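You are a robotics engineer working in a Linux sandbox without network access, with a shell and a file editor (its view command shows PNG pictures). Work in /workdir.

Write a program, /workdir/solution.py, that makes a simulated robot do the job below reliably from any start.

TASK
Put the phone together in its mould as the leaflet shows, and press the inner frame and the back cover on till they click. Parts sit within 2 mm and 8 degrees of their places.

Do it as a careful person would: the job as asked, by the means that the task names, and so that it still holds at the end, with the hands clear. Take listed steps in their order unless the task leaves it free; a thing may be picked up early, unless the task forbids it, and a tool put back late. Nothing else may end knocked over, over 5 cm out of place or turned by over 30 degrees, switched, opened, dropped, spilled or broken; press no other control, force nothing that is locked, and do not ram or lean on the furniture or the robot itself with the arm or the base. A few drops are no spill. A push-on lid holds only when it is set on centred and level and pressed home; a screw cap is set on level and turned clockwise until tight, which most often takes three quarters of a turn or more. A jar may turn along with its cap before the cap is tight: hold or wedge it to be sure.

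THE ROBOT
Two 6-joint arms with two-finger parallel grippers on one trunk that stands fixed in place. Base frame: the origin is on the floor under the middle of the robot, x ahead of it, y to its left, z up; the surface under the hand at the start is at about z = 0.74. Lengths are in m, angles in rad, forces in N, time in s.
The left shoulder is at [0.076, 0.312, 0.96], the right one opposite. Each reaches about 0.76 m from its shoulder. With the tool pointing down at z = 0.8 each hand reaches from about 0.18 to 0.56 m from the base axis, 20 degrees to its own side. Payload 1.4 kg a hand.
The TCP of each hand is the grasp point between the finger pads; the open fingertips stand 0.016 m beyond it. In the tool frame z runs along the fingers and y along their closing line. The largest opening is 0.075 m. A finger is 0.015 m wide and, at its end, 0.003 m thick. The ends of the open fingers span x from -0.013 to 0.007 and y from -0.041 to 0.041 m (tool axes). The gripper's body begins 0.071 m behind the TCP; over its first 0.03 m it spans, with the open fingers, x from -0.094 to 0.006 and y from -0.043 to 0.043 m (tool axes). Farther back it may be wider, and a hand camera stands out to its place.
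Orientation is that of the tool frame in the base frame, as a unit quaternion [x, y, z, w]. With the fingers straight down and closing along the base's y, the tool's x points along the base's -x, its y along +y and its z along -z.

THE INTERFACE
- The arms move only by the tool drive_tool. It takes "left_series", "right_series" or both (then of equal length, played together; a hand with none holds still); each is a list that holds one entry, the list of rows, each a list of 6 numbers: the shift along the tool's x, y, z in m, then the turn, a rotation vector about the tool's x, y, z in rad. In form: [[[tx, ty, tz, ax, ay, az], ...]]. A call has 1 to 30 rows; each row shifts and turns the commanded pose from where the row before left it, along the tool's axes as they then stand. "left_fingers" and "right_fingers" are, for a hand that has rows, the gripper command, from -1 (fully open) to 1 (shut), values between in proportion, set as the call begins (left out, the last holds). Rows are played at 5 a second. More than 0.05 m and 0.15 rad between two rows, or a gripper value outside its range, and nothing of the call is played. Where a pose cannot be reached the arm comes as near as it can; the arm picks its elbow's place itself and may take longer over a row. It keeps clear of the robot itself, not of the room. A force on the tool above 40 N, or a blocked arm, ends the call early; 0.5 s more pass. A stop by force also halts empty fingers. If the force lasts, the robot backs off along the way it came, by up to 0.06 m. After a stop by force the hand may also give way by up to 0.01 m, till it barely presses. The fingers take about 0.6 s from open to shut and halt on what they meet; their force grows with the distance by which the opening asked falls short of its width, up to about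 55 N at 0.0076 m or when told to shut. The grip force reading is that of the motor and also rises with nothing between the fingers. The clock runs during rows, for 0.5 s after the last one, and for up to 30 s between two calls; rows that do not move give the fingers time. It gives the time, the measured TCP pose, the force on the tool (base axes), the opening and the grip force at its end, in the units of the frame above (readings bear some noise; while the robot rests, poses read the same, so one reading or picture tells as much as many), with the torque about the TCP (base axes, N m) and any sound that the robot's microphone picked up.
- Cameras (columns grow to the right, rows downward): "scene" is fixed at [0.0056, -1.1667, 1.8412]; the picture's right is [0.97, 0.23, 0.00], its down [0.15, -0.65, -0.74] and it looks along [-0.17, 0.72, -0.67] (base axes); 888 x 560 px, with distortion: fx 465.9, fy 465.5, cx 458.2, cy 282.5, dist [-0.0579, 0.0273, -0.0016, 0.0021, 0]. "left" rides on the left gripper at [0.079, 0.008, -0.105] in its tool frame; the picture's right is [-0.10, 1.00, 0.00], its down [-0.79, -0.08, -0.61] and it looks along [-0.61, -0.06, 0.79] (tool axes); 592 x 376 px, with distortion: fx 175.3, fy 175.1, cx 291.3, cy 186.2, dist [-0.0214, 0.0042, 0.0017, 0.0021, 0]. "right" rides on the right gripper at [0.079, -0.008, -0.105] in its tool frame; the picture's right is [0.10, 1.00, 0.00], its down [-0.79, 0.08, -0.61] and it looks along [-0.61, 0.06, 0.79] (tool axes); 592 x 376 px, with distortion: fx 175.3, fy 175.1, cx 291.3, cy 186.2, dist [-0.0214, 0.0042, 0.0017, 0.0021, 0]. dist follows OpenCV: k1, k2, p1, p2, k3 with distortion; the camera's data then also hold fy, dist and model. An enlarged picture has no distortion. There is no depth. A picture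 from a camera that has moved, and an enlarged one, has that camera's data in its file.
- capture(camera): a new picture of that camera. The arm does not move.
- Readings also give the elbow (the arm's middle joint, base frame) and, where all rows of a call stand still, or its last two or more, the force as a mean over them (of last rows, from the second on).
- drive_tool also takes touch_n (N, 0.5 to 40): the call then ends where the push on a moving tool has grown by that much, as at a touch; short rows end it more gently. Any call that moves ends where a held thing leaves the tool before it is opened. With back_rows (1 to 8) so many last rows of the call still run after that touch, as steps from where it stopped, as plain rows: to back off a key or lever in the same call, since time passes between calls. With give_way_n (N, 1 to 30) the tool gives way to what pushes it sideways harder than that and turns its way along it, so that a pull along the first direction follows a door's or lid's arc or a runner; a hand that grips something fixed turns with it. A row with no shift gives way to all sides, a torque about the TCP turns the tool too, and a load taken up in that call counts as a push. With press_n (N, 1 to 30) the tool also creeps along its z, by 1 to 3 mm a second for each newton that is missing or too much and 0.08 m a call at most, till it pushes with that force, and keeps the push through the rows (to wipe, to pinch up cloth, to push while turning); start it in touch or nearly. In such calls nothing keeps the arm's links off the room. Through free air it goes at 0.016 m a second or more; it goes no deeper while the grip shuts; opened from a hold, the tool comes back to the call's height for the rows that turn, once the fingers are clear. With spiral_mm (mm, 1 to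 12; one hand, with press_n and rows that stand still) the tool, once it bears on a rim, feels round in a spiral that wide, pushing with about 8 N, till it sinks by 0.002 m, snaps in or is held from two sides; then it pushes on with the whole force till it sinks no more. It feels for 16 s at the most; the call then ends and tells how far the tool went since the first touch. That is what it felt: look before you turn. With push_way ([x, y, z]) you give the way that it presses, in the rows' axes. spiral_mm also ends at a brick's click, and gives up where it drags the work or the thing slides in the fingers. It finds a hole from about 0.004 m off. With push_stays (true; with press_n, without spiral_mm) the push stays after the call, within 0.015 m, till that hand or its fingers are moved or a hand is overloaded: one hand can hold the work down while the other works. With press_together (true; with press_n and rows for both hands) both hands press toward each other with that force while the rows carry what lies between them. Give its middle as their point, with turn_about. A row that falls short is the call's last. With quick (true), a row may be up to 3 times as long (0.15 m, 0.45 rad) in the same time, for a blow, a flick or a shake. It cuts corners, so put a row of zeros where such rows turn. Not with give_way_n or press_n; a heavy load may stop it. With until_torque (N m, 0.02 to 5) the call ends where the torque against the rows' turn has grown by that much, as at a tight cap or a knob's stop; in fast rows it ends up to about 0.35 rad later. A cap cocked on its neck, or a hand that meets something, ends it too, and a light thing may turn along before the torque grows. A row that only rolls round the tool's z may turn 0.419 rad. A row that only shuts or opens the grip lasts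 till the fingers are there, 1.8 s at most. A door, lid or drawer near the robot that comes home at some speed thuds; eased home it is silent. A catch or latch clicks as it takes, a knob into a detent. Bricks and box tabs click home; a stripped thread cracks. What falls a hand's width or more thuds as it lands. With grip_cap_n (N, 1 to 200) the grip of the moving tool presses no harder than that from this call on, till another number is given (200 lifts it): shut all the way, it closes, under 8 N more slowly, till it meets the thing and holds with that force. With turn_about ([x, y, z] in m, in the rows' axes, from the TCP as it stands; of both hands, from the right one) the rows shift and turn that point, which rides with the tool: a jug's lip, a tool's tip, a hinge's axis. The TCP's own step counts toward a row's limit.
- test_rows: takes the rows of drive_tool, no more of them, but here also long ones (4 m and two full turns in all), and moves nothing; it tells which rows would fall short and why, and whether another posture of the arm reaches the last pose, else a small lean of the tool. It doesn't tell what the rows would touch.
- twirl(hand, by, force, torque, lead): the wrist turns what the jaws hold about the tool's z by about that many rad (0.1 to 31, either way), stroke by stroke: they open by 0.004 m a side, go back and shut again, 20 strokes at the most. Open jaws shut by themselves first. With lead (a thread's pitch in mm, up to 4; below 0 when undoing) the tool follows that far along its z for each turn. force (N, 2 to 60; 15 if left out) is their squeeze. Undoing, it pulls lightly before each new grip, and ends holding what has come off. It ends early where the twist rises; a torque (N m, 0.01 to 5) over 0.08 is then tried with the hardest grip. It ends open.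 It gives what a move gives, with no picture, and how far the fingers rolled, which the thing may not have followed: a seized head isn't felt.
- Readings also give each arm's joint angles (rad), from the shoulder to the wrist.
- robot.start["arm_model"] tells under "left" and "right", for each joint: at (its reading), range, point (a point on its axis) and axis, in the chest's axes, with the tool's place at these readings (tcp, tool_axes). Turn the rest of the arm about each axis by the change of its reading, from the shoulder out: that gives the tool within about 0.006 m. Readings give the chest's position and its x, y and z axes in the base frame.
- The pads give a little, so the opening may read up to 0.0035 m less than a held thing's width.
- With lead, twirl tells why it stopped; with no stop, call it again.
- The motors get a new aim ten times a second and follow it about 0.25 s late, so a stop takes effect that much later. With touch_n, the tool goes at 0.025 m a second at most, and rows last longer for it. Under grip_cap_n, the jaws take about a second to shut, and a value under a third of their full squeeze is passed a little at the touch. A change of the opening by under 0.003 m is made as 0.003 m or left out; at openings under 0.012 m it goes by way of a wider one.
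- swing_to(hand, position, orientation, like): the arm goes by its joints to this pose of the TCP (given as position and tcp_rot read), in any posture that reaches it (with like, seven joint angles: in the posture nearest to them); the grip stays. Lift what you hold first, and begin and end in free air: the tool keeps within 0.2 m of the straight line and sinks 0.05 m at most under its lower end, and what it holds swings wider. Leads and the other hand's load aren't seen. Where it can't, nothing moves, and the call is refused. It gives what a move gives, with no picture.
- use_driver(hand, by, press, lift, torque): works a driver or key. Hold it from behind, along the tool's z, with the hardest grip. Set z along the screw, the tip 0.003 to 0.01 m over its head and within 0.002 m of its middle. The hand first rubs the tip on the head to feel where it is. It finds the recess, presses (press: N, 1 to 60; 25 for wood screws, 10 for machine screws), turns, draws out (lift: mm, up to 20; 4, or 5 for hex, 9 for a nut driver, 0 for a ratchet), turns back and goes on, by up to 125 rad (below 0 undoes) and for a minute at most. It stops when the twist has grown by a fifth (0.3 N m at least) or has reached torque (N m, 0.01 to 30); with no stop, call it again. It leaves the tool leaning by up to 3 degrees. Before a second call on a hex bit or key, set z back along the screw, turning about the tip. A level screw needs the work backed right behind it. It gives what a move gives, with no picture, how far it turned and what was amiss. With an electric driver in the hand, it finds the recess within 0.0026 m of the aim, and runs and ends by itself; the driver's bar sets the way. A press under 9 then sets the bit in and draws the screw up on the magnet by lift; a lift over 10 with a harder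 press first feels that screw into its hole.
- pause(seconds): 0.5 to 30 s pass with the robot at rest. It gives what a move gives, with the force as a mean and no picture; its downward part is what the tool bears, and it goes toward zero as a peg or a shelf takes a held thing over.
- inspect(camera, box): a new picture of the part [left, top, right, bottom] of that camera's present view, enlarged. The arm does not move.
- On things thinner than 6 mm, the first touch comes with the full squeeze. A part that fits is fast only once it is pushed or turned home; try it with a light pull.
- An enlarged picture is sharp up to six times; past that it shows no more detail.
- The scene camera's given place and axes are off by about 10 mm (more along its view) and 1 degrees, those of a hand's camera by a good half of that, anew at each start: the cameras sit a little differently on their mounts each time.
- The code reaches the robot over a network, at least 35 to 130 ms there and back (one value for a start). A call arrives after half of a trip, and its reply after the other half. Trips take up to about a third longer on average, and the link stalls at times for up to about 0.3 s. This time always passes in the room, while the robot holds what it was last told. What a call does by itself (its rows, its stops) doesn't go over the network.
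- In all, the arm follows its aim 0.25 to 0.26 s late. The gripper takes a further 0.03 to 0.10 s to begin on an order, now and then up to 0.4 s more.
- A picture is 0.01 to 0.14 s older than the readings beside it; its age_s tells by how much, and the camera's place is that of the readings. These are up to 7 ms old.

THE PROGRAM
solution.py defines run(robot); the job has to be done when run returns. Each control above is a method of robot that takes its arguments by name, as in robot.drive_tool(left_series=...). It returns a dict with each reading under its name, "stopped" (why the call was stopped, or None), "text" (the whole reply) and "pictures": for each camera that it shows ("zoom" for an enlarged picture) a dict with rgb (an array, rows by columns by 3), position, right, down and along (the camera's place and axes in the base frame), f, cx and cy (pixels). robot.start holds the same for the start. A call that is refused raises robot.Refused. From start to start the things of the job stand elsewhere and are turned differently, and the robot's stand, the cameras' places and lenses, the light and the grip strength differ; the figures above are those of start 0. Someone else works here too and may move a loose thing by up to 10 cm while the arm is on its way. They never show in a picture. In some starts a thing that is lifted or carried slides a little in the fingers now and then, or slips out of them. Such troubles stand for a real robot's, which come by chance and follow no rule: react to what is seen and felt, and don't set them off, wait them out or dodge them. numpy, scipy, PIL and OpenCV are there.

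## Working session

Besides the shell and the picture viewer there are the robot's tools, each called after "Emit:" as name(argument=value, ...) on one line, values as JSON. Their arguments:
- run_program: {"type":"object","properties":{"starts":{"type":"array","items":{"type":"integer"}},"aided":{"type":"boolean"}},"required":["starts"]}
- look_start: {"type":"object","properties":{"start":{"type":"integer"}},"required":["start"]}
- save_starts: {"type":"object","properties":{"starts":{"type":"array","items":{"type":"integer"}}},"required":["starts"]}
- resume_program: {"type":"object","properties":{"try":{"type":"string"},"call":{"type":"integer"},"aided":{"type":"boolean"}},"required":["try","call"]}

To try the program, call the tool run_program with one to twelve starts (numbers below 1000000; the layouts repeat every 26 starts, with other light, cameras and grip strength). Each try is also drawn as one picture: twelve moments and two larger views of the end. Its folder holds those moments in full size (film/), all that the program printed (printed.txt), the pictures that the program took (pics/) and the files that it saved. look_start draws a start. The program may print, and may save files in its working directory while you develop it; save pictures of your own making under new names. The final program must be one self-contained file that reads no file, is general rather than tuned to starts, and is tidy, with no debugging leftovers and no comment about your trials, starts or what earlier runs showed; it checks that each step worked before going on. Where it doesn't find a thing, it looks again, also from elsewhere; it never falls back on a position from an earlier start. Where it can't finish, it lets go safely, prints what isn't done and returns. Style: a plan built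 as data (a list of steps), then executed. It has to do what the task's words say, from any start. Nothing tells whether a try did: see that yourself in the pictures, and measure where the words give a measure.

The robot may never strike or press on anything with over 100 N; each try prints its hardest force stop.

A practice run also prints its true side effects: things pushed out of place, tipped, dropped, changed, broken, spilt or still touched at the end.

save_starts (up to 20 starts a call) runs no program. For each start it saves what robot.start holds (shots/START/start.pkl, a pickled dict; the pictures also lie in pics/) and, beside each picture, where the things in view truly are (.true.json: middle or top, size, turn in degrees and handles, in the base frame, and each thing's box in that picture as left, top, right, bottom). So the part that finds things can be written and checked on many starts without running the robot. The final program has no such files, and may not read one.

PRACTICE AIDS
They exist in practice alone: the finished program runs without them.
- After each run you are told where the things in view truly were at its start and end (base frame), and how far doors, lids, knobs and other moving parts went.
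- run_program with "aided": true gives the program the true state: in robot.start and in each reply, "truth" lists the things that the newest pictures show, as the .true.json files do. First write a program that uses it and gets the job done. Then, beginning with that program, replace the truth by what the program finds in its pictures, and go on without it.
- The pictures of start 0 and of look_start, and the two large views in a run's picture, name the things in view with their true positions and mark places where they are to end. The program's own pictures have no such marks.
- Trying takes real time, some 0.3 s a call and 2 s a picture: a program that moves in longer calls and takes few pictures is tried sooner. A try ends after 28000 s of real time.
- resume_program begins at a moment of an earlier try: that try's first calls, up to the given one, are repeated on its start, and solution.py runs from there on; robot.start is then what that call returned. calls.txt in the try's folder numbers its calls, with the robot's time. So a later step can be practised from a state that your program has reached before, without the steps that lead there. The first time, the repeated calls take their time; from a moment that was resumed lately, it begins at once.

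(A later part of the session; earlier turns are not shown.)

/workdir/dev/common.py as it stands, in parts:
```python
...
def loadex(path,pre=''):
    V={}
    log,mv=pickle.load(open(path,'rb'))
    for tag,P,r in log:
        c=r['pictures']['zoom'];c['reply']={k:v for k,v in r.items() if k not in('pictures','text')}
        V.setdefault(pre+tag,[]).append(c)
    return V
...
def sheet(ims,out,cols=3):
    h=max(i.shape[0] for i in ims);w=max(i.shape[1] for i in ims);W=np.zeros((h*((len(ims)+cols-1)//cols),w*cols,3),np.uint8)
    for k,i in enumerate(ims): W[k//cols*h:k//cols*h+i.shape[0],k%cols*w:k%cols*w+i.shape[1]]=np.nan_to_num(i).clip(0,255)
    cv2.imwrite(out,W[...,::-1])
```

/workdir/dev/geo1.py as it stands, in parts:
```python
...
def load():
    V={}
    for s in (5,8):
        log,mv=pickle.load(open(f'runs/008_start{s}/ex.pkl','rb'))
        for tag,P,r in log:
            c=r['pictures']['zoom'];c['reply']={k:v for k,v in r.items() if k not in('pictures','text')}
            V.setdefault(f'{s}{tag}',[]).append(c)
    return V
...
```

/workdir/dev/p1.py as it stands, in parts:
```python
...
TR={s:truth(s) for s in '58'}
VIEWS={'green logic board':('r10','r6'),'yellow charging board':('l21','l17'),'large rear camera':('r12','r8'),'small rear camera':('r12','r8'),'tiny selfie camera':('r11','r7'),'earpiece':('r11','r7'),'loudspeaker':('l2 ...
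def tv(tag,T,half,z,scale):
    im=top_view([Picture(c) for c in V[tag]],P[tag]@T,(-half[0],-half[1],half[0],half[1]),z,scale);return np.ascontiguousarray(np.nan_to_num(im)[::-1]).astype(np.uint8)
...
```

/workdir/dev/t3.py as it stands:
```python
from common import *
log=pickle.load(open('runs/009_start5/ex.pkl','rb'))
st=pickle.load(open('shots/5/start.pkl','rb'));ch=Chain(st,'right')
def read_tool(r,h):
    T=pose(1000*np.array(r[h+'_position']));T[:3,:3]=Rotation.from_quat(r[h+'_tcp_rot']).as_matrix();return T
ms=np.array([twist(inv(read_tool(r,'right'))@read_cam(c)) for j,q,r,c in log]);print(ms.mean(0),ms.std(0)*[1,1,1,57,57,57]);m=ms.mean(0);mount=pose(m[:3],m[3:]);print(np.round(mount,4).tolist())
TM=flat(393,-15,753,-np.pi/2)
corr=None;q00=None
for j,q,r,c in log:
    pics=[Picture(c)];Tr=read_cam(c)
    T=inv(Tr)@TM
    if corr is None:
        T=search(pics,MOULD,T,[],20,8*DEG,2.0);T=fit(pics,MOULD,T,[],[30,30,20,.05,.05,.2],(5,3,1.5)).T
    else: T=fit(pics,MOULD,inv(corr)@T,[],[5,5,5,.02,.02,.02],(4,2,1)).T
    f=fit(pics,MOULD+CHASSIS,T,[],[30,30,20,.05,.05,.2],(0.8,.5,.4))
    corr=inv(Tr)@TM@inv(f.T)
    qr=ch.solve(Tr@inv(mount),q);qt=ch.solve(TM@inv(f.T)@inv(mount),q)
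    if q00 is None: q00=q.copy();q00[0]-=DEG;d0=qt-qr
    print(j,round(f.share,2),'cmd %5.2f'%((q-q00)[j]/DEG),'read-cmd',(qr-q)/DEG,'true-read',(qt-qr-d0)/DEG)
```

View /workdir/pics/parts_a.png

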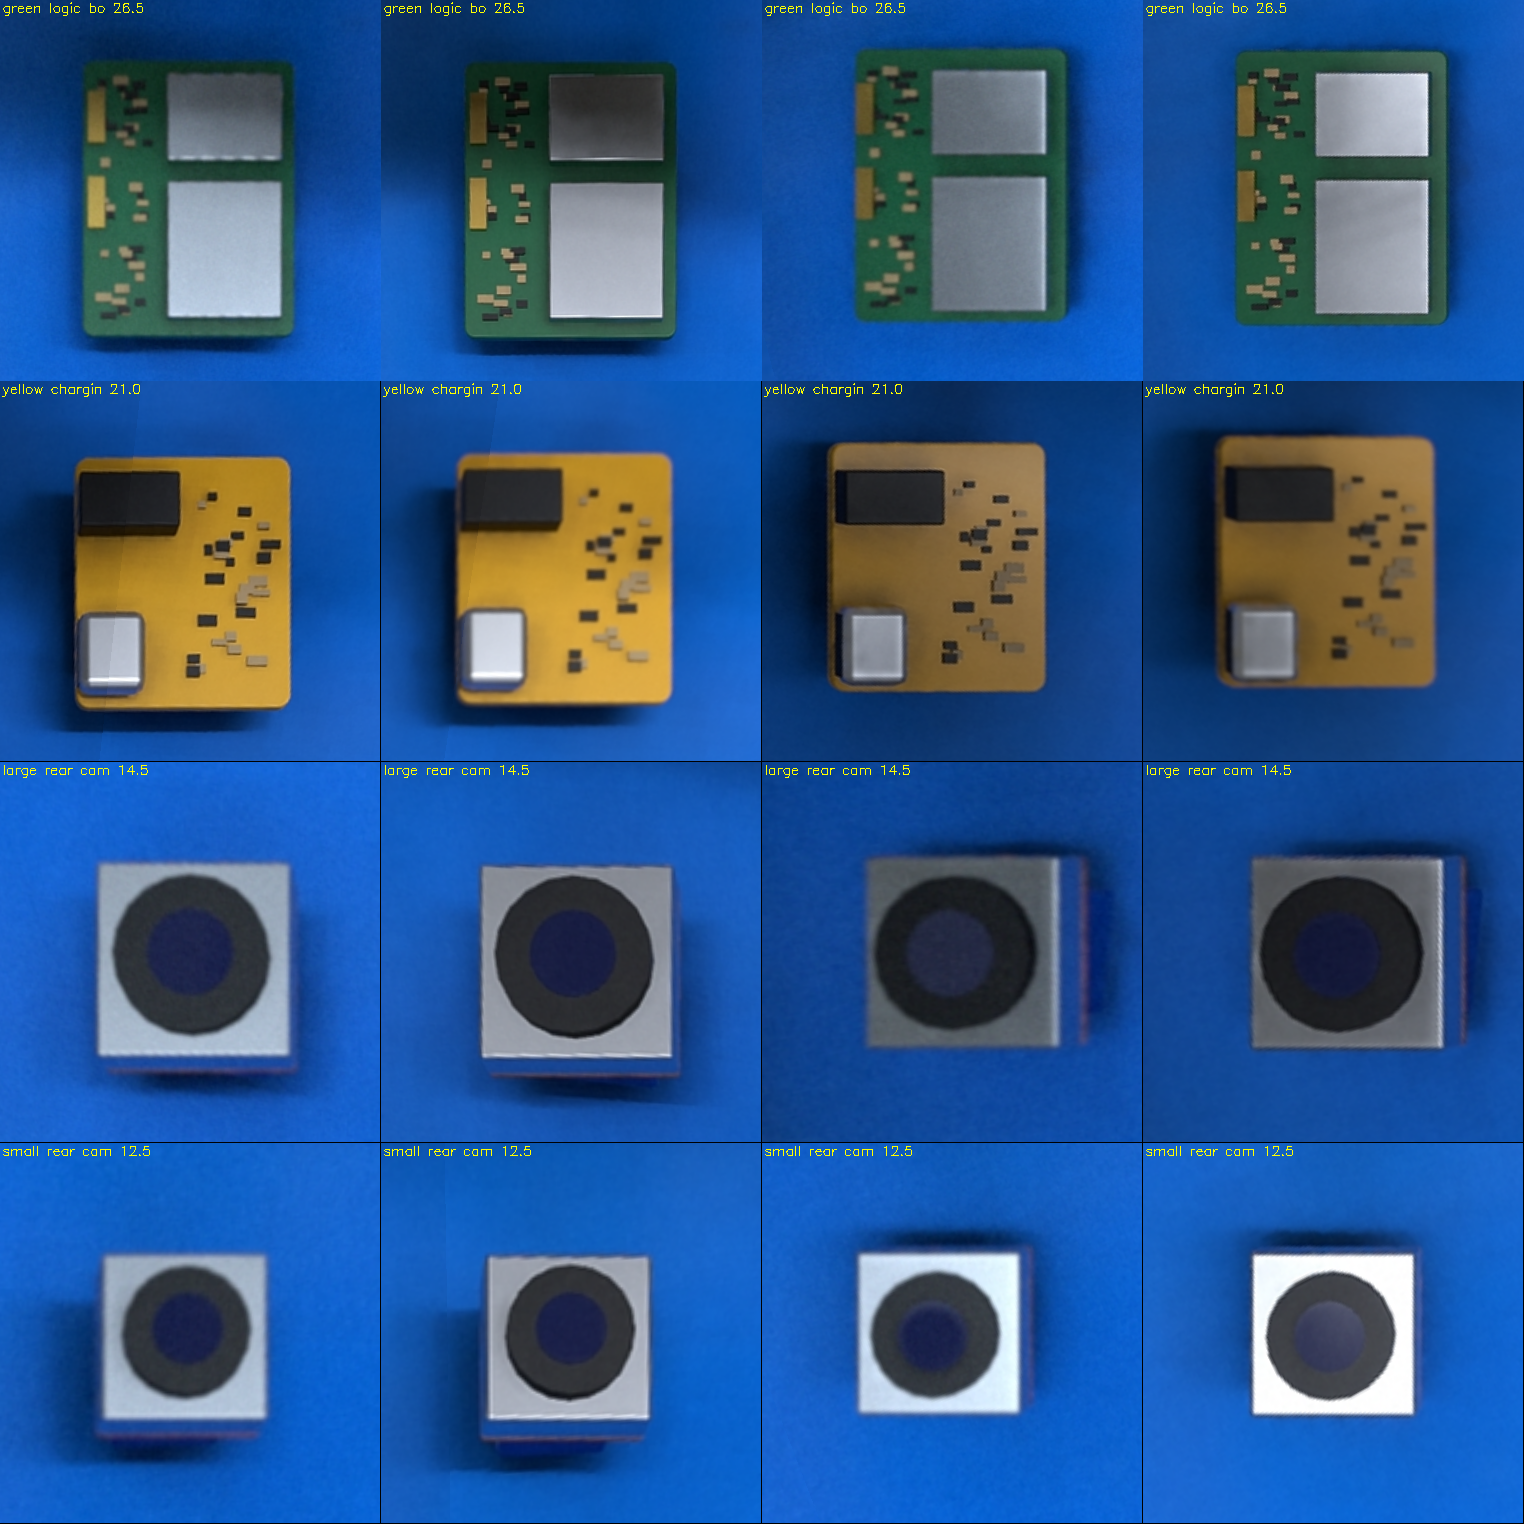

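View /workdir/pics/parts_b.png

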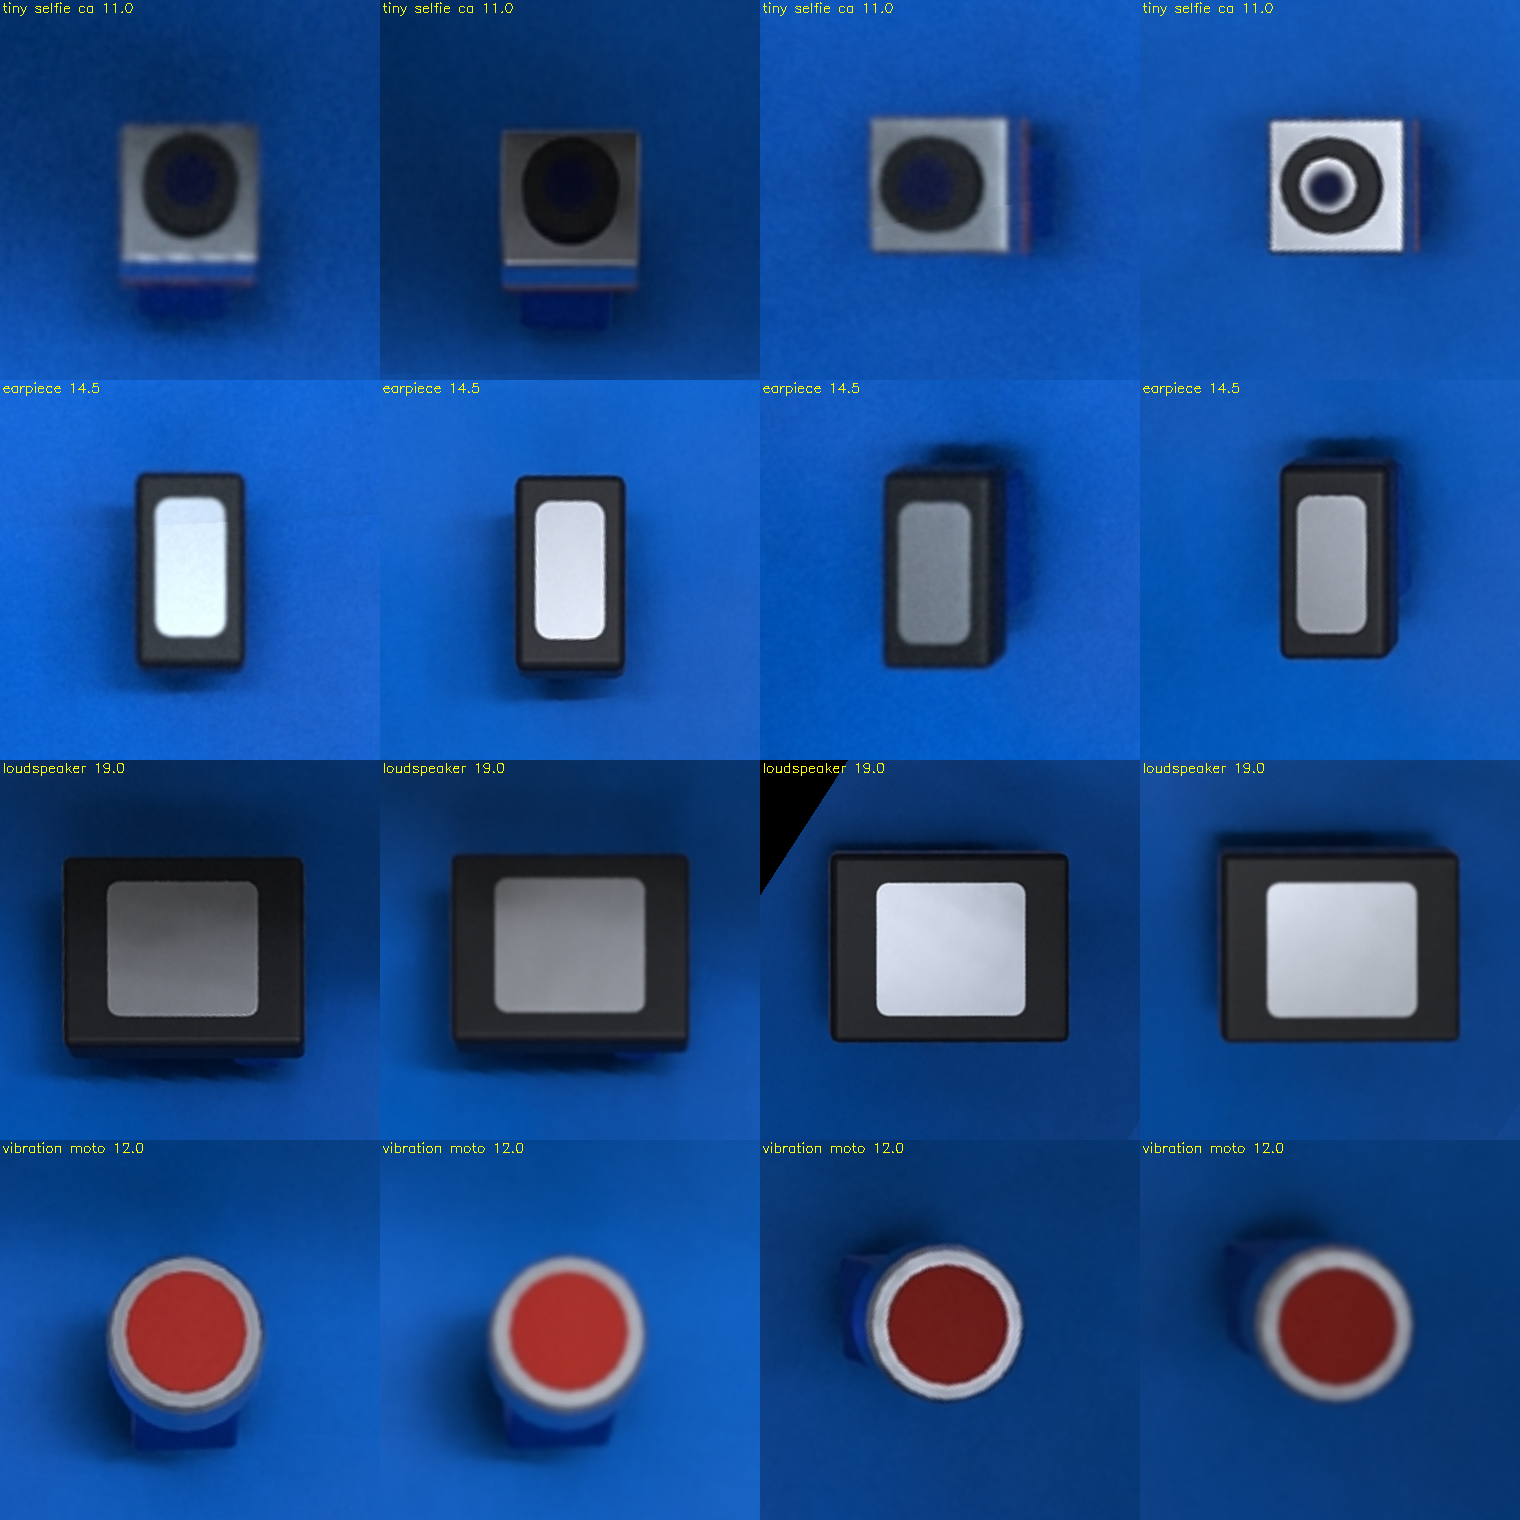

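```bash
cd /workdir; cat > dev/p2.py <<'E'
from p1 import *
ims=[]
for n in list(VIEWS)[8:]:
    for s,k in (('5',0),('8',1)):
        T,size=TR[s][n];h=(82,41)
        im=tv(s+VIEWS[n][k],T,h,size[2],5);ims.append(im)
sheet(ims,'pics/parts_c.png',2)
E
python3 dev/p2.py
```

```text
(no output)
```

View /workdir/pics/parts_c.png

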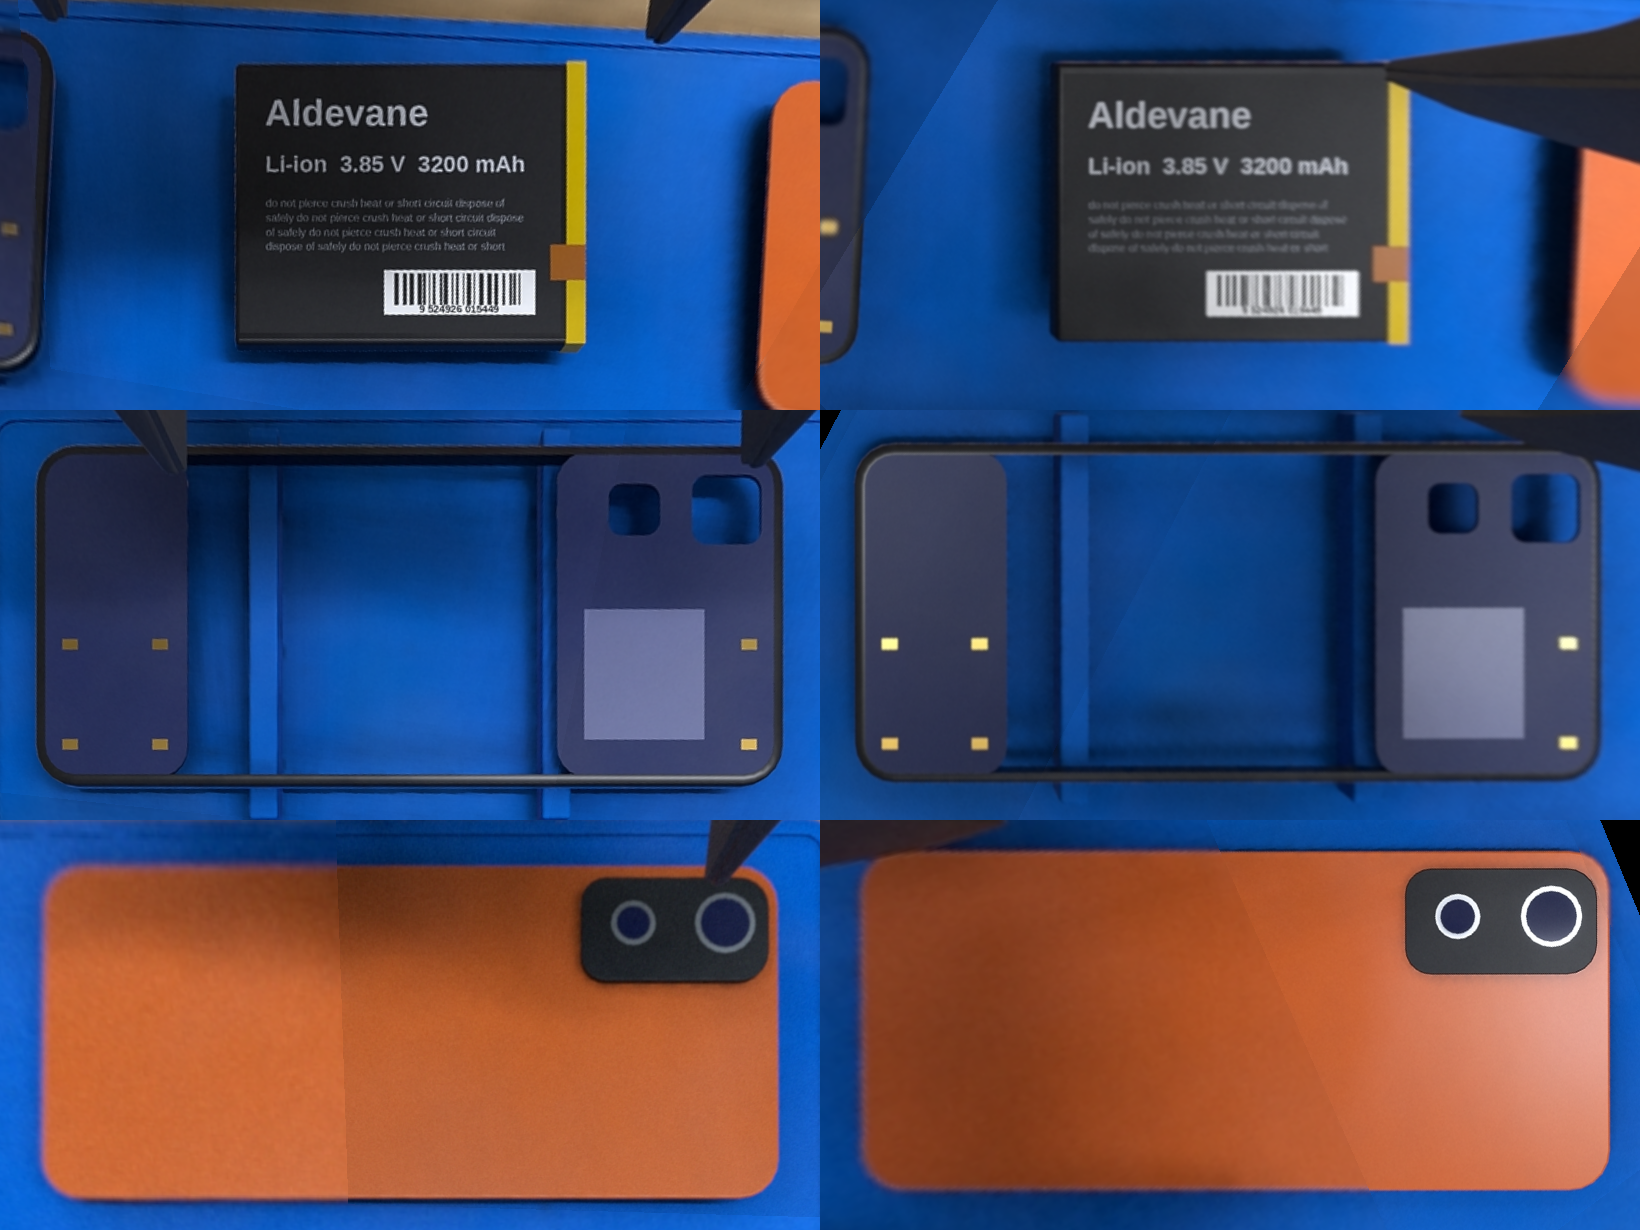

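```bash
cd /workdir; python3 dev/t3.py > /tmp/t3.txt; sed -n '3,19p;54,104p' /tmp/t3.txt | cut -c1-140 | awk '{print}' | sed -n '1,17p;35,52p'; sed -n '20,36p' /tmp/t3.txt
```

```text
0 0.96 cmd  1.00 read-cmd [-0.22 -0.63  0.31 -0.53 -0.37 -0.19] true-read [0. 0. 0. 0. 0. 0.]
0 0.96 cmd  2.00 read-cmd [-0.42 -0.52 -0.08 -0.31 -0.45 -0.13] true-read [-0.    0.05  0.02  0.1   0.05 -0.  ]
0 0.97 cmd  1.60 read-cmd [-0.07 -0.47 -0.04 -0.15 -0.39 -0.13] true-read [ 0.07  0.04 -0.09  0.12  0.06  0.02]
0 0.95 cmd  1.20 read-cmd [ 0.08 -0.39 -0.24 -0.06 -0.34  0.01] true-read [ 0.3   0.01  0.02  0.03 -0.    0.03]
0 0.96 cmd  0.80 read-cmd [ 0.24 -0.51 -0.01 -0.23 -0.38  0.02] true-read [ 0.35  0.06 -0.1   0.13  0.07  0.01]
0 0.96 cmd  0.40 read-cmd [ 0.29 -0.5   0.24 -0.35 -0.32  0.02] true-read [ 0.33  0.11 -0.15  0.21  0.    0.02]
0 0.96 cmd  0.00 read-cmd [ 0.26 -0.45  0.21 -0.25 -0.3  -0.03] true-read [ 0.35  0.09 -0.09  0.14 -0.03  0.05]
0 0.96 cmd -0.50 read-cmd [ 0.29 -0.48  0.01 -0.17 -0.31 -0.03] true-read [ 0.37  0.15 -0.28  0.16  0.01  0.04]
0 0.96 cmd -1.00 read-cmd [ 0.13 -0.45 -0.01 -0.14 -0.33  0.01] true-read [ 0.35  0.14 -0.31  0.16  0.05  0.03]
0 0.96 cmd -2.00 read-cmd [ 0.16 -0.39 -0.18 -0.04 -0.34 -0.16] true-read [ 0.4   0.11 -0.26  0.15  0.09  0.08]
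0 0.96 cmd -1.60 read-cmd [-0.05 -0.37 -0.09 -0.11 -0.26 -0.13] true-read [ 0.21  0.1  -0.19  0.19  0.02  0.04]
0 0.96 cmd -1.20 read-cmd [-0.29 -0.37 -0.   -0.02 -0.31 -0.08] true-read [ 0.06  0.11 -0.28  0.2   0.08  0.04]
0 0.95 cmd -0.80 read-cmd [-0.3  -0.32 -0.25  0.02 -0.24 -0.06] true-read [ 0.01  0.01 -0.02  0.09  0.05  0.02]
0 0.96 cmd -0.40 read-cmd [-0.34 -0.25 -0.46  0.13 -0.26 -0.02] true-read [-0.01  0.06 -0.12  0.21  0.02  0.03]
0 0.96 cmd  0.00 read-cmd [-0.4  -0.26 -0.42  0.12 -0.25  0.  ] true-read [ 0.02  0.08 -0.15  0.24  0.02  0.02]
0 0.95 cmd  0.50 read-cmd [-0.34 -0.25 -0.45  0.14 -0.27 -0.02] true-read [-0.02  0.    0.02  0.12  0.04  0.01]
0 0.96 cmd  1.00 read-cmd [-0.39 -0.33 -0.04  0.09 -0.26  0.01] true-read [ 0.03  0.12 -0.18  0.22  0.03  0.03]
4 0.96 cmd  1.50 read-cmd [-0.01  0.34 -0.2   0.3  -0.3   0.01] true-read [ 0.26  0.07 -0.08  0.15 -0.01  0.02]
4 0.94 cmd  3.00 read-cmd [-0.05  0.36  0.1   0.04 -0.6   0.03] true-read [ 0.3  -0.01  0.14  0.   -0.01  0.01]
4 0.96 cmd  2.40 read-cmd [-0.04  0.36  0.03  0.08 -0.1   0.03] true-read [ 0.27  0.08 -0.01  0.1   0.06 -0.02]
4 0.95 cmd  1.80 read-cmd [-0.09  0.28 -0.22  0.22  0.34 -0.01] true-read [ 0.32  0.11 -0.03  0.12  0.19  0.03]
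4 0.95 cmd  1.20 read-cmd [ 0.04  0.37  0.31 -0.19  0.69  0.04] true-read [ 0.19  0.06 -0.02  0.12  0.13 -0.02]
4 0.96 cmd  0.60 read-cmd [-0.02  0.32  0.04 -0.06  0.62  0.  ] true-read [ 0.26  0.09 -0.07 -0.03  0.21  0.04]
4 0.96 cmd  0.00 read-cmd [-0.02  0.3   0.05 -0.1   0.66  0.02] true-read [ 0.25  0.13 -0.14  0.05  0.17  0.02]
4 0.96 cmd -0.75 read-cmd [-0.03  0.36 -0.11 -0.06  0.54  0.01] true-read [ 0.27  0.04  0.06 -0.01  0.17  0.04]
4 0.96 cmd -1.50 read-cmd [ 0.03  0.33 -0.02 -0.09  0.69  0.03] true-read [ 0.2   0.05 -0.01  0.01  0.2   0.02]
4 0.96 cmd -3.00 read-cmd [ 0.01  0.23  0.14 -0.24  0.6   0.03] true-read [ 0.24  0.14 -0.2   0.16  0.18  0.05]
4 0.96 cmd -2.40 read-cmd [-0.04  0.28 -0.17  0.    0.03  0.02] true-read [ 0.28  0.09 -0.14  0.09  0.14  0.06]
4 0.96 cmd -1.80 read-cmd [-0.    0.34 -0.09 -0.12 -0.27  0.01] true-read [ 0.24  0.03 -0.03  0.04  0.04  0.07]
4 0.95 cmd -1.20 read-cmd [-0.02  0.22  0.09 -0.19 -0.66  0.02] true-read [ 0.25  0.18 -0.26  0.15  0.    0.05]
4 0.95 cmd -0.60 read-cmd [-0.03  0.29  0.5  -0.43 -0.64  0.01] true-read [ 0.26  0.1  -0.07  0.03  0.02  0.06]
4 0.96 cmd  0.00 read-cmd [-0.08  0.25  0.41 -0.46 -0.76 -0.01] true-read [ 0.31  0.13 -0.13  0.06 -0.    0.07]
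4 0.96 cmd  0.75 read-cmd [-0.07  0.32  0.02 -0.12 -0.64  0.  ] true-read [ 0.28  0.13 -0.12  0.02 -0.01  0.04]
4 0.96 cmd  1.50 read-cmd [-0.02  0.32 -0.01 -0.15 -0.52  0.01] true-read [ 0.22  0.09 -0.05  0.02 -0.03  0.02]
5 0.95 cmd  1.50 read-cmd [-0.04  0.27 -0.04 -0.07  0.45 -0.34] true-read [ 0.26  0.1  -0.1   0.07  0.17  0.01]
1 0.96 cmd  1.00 read-cmd [ 0.17 -0.47 -0.31  0.18 -0.28  0.04] true-read [ 0.34  0.04 -0.06  0.13  0.07  0.02]
1 0.95 cmd  2.00 read-cmd [ 0.18 -1.11 -0.05  0.12 -0.25 -0.01] true-read [ 0.33  0.05 -0.13  0.16  0.09  0.07]
1 0.95 cmd  1.60 read-cmd [ 0.16 -0.48 -0.18  0.27 -0.26 -0.03] true-read [ 0.34 -0.02 -0.03  0.03  0.11  0.09]
1 0.95 cmd  1.20 read-cmd [ 0.17 -0.19 -0.16  0.1  -0.21  0.02] true-read [ 0.32  0.05 -0.03  0.07  0.08  0.06]
1 0.95 cmd  0.80 read-cmd [ 0.16  0.27 -0.47  0.22 -0.22  0.03] true-read [0.31 0.03 0.01 0.02 0.07 0.04]
1 0.96 cmd  0.40 read-cmd [ 0.16  0.62 -0.44  0.2  -0.22  0.03] true-read [ 0.3   0.08 -0.02  0.04  0.06  0.03]
1 0.96 cmd  0.00 read-cmd [ 0.14  0.87 -0.09 -0.08 -0.22  0.03] true-read [ 0.33  0.12 -0.07  0.1   0.07  0.04]
1 0.96 cmd -0.50 read-cmd [ 0.09  1.4  -0.31  0.16 -0.2  -0.01] true-read [ 0.36  0.07  0.06 -0.12  0.04  0.07]
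1 0.96 cmd -1.00 read-cmd [ 0.1   1.27 -0.22 -0.05 -0.21  0.03] true-read [0.34 0.08 0.04 0.03 0.05 0.04]
1 0.96 cmd -2.00 read-cmd [ 0.05  1.52 -0.44  0.1  -0.2  -0.02] true-read [ 0.36  0.22 -0.21  0.22  0.01  0.05]
1 0.96 cmd -1.60 read-cmd [ 0.05  0.94 -0.12  0.08 -0.17  0.01] true-read [ 0.36  0.16 -0.11  0.16  0.01  0.04]
1 0.96 cmd -1.20 read-cmd [ 0.06  0.57  0.08 -0.   -0.23  0.02] true-read [ 0.34  0.1  -0.08  0.17  0.06  0.03]
1 0.96 cmd -0.80 read-cmd [ 0.09  0.17 -0.02  0.06 -0.17  0.04] true-read [ 0.3   0.12 -0.13  0.2   0.01  0.01]
1 0.96 cmd -0.40 read-cmd [ 0.06 -0.21 -0.    0.03 -0.22  0.02] true-read [ 0.32  0.08 -0.11  0.2   0.06  0.03]
1 0.96 cmd  0.00 read-cmd [ 0.09 -0.57  0.11 -0.04 -0.14  0.04] true-read [ 0.3   0.06 -0.1   0.22  0.03  0.02]
1 0.96 cmd  0.50 read-cmd [ 0.04 -1.05  0.3  -0.18 -0.18  0.  ] true-read [ 0.33  0.16 -0.29  0.3   0.06  0.04]
1 0.95 cmd  1.00 read-cmd [ 0.07 -0.48 -0.1   0.15 -0.17 -0.  ] true-read [ 0.31 -0.02  0.02  0.04  0.07  0.06]
```

```bash
cd /workdir; cat > dev/f0.py <<'E'
from common import *
V={**loadex('runs/008_start5/ex.pkl','5'),**loadex('runs/008_start8/ex.pkl','8')}
for t in('5Fr','8Fl'):
    print([(round(c['f']),round(c['cx']),round(c['cy'])) for c in V[t]])
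log,mv=pickle.load(open('runs/008_start5/ex.pkl','rb'));print(len(mv),type(mv[0]));print([ (m[0] if isinstance(m[0],str) else '',m[-1]['right_grip_width'],m[-1]['left_grip_width']) for m in mv][12:24])
sheet([V['5Fr'][i]['rgb'] for i in (0,1,2,9,10,11,12,13,15)],'pics/fing.png',3)
E
python3 dev/f0.py; tail -32 runs/008_start5/solution.py
```

```text
[(519, 301, 165), (1045, 599, 249), (1044, 20, 204), (522, 303, 164), (1045, 307, 224), (522, 303, 162), (1045, 307, 218), (519, 301, 159), (1050, 304, 212), (519, 301, 159), (1050, 304, 212), (519, 301, 159), (1050, 304, 212), (519, 301, 159), (1036, 594, 236), (1050, 21, 189)]
[(519, 295, 168), (1037, 576, 210), (1050, -3, 255), (522, 293, 170), (1055, 292, 234), (519, 295, 168), (1045, 295, 230), (522, 296, 168), (1045, 295, 230), (522, 296, 168), (1045, 295, 230), (522, 296, 168), (1045, 295, 230), (522, 296, 168), (1037, 582, 207), (1050, 3, 255)]
45 <class 'tuple'>
[('right', 0.075, 0.075), ('right', 0.075, 0.075), ('right', 0.075, 0.075), ('right', 0.075, 0.075), ('right', 0.075, 0.075), ('right', 0.075, 0.075), ('right', 0.056, 0.075), ('right', 0.038, 0.075), ('right', 0.023, 0.075), ('right', 0.01, 0.075), ('right', 0.0, 0.075), ('right', 0.075, 0.075)]
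        R=Z(yaw,tilt);p=np.array([P[0],P[1],z])+back*R.apply([-1,0,0])
        x.go(h,p,R,still=3);x.cap(h);n[0]+=1
        for Q,zm in tiles: x.zoom(h,Q,zm,f'{h[0]}{n[0]}')
    mt=[(M,1.8),(W(52,0),4),(W(-52,0),4)]
    def fingers(h,P):
        x.go(h,P,Z(0));x.cap(h)
        for g in (-1,-0.5,0,0.4,0.75,1,-1):
            r=x.go(h,P,Z(0),still=6,**{h+'_fingers':g})
            p,R=pose(r,h);w=r[h+'_grip_width']
            x.zoom(h,p+R.apply([0,0,-0.012]),3,f'F{h[0]}')
            if g==-1:
                for s in (-1,1): x.zoom(h,p+R.apply([0,s*w/2,0.005]),6,f'F{h[0]}')
            else: x.zoom(h,p+R.apply([0,0,0.005]),6,f'F{h[0]}')
    x.go('right',[0.38,-0.12,0.87],Z(0))
    for yaw in (-50,0,45,90,135): view('right',M,yaw,mt,0.035)
    for yaw in (110,0):
        view('right',W(150,-55),yaw,[(W(150,-55),5),(M,1.6),(W(170,-30),2)],0.01)
        view('right',W(205,-60),yaw,[(W(205,-80),6),(W(205,-40),6),(M,1.6)],0.02)
        view('right',W(170,5),yaw,[(W(200,5),6),(W(140,5),6),(M,1.6)],0.02)
        view('right',W(148,105),yaw,[(W(148,105),2),(W(195,115),5),(M,1.6)],0.0,z=0.82)
    x.go('right',[0.33,-0.12,0.83],Z(0))
    fingers('right',W(140,-30,60))
    x.go('right',[0.30,-0.30,0.90],Z(0))
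    x.go('left',[0.38,0.10,0.87],Z(0))
    for yaw in (20,-90,-135): view('left',M,yaw,mt,0.035)
    for yaw in (-110,0):
        view('left',W(-170,-55),yaw,[(W(-140,-55),6),(W(-200,-55),6),(M,1.6)],0.01)
        view('left',W(-140,5),yaw,[(W(-140,5),6),(M,1.6)],0.01)
        view('left',W(-148,105),yaw,[(W(-148,105),2),(W(-100,105),4),(W(-195,105),4),(M,1.6)],0.0,z=0.82)
        view('left',W(-20,95),yaw,[(W(0,108),4),(M,1.6)],0.0,z=0.82,tilt=10)
    fingers('left',W(-170,-20,60))
    x.save()
```

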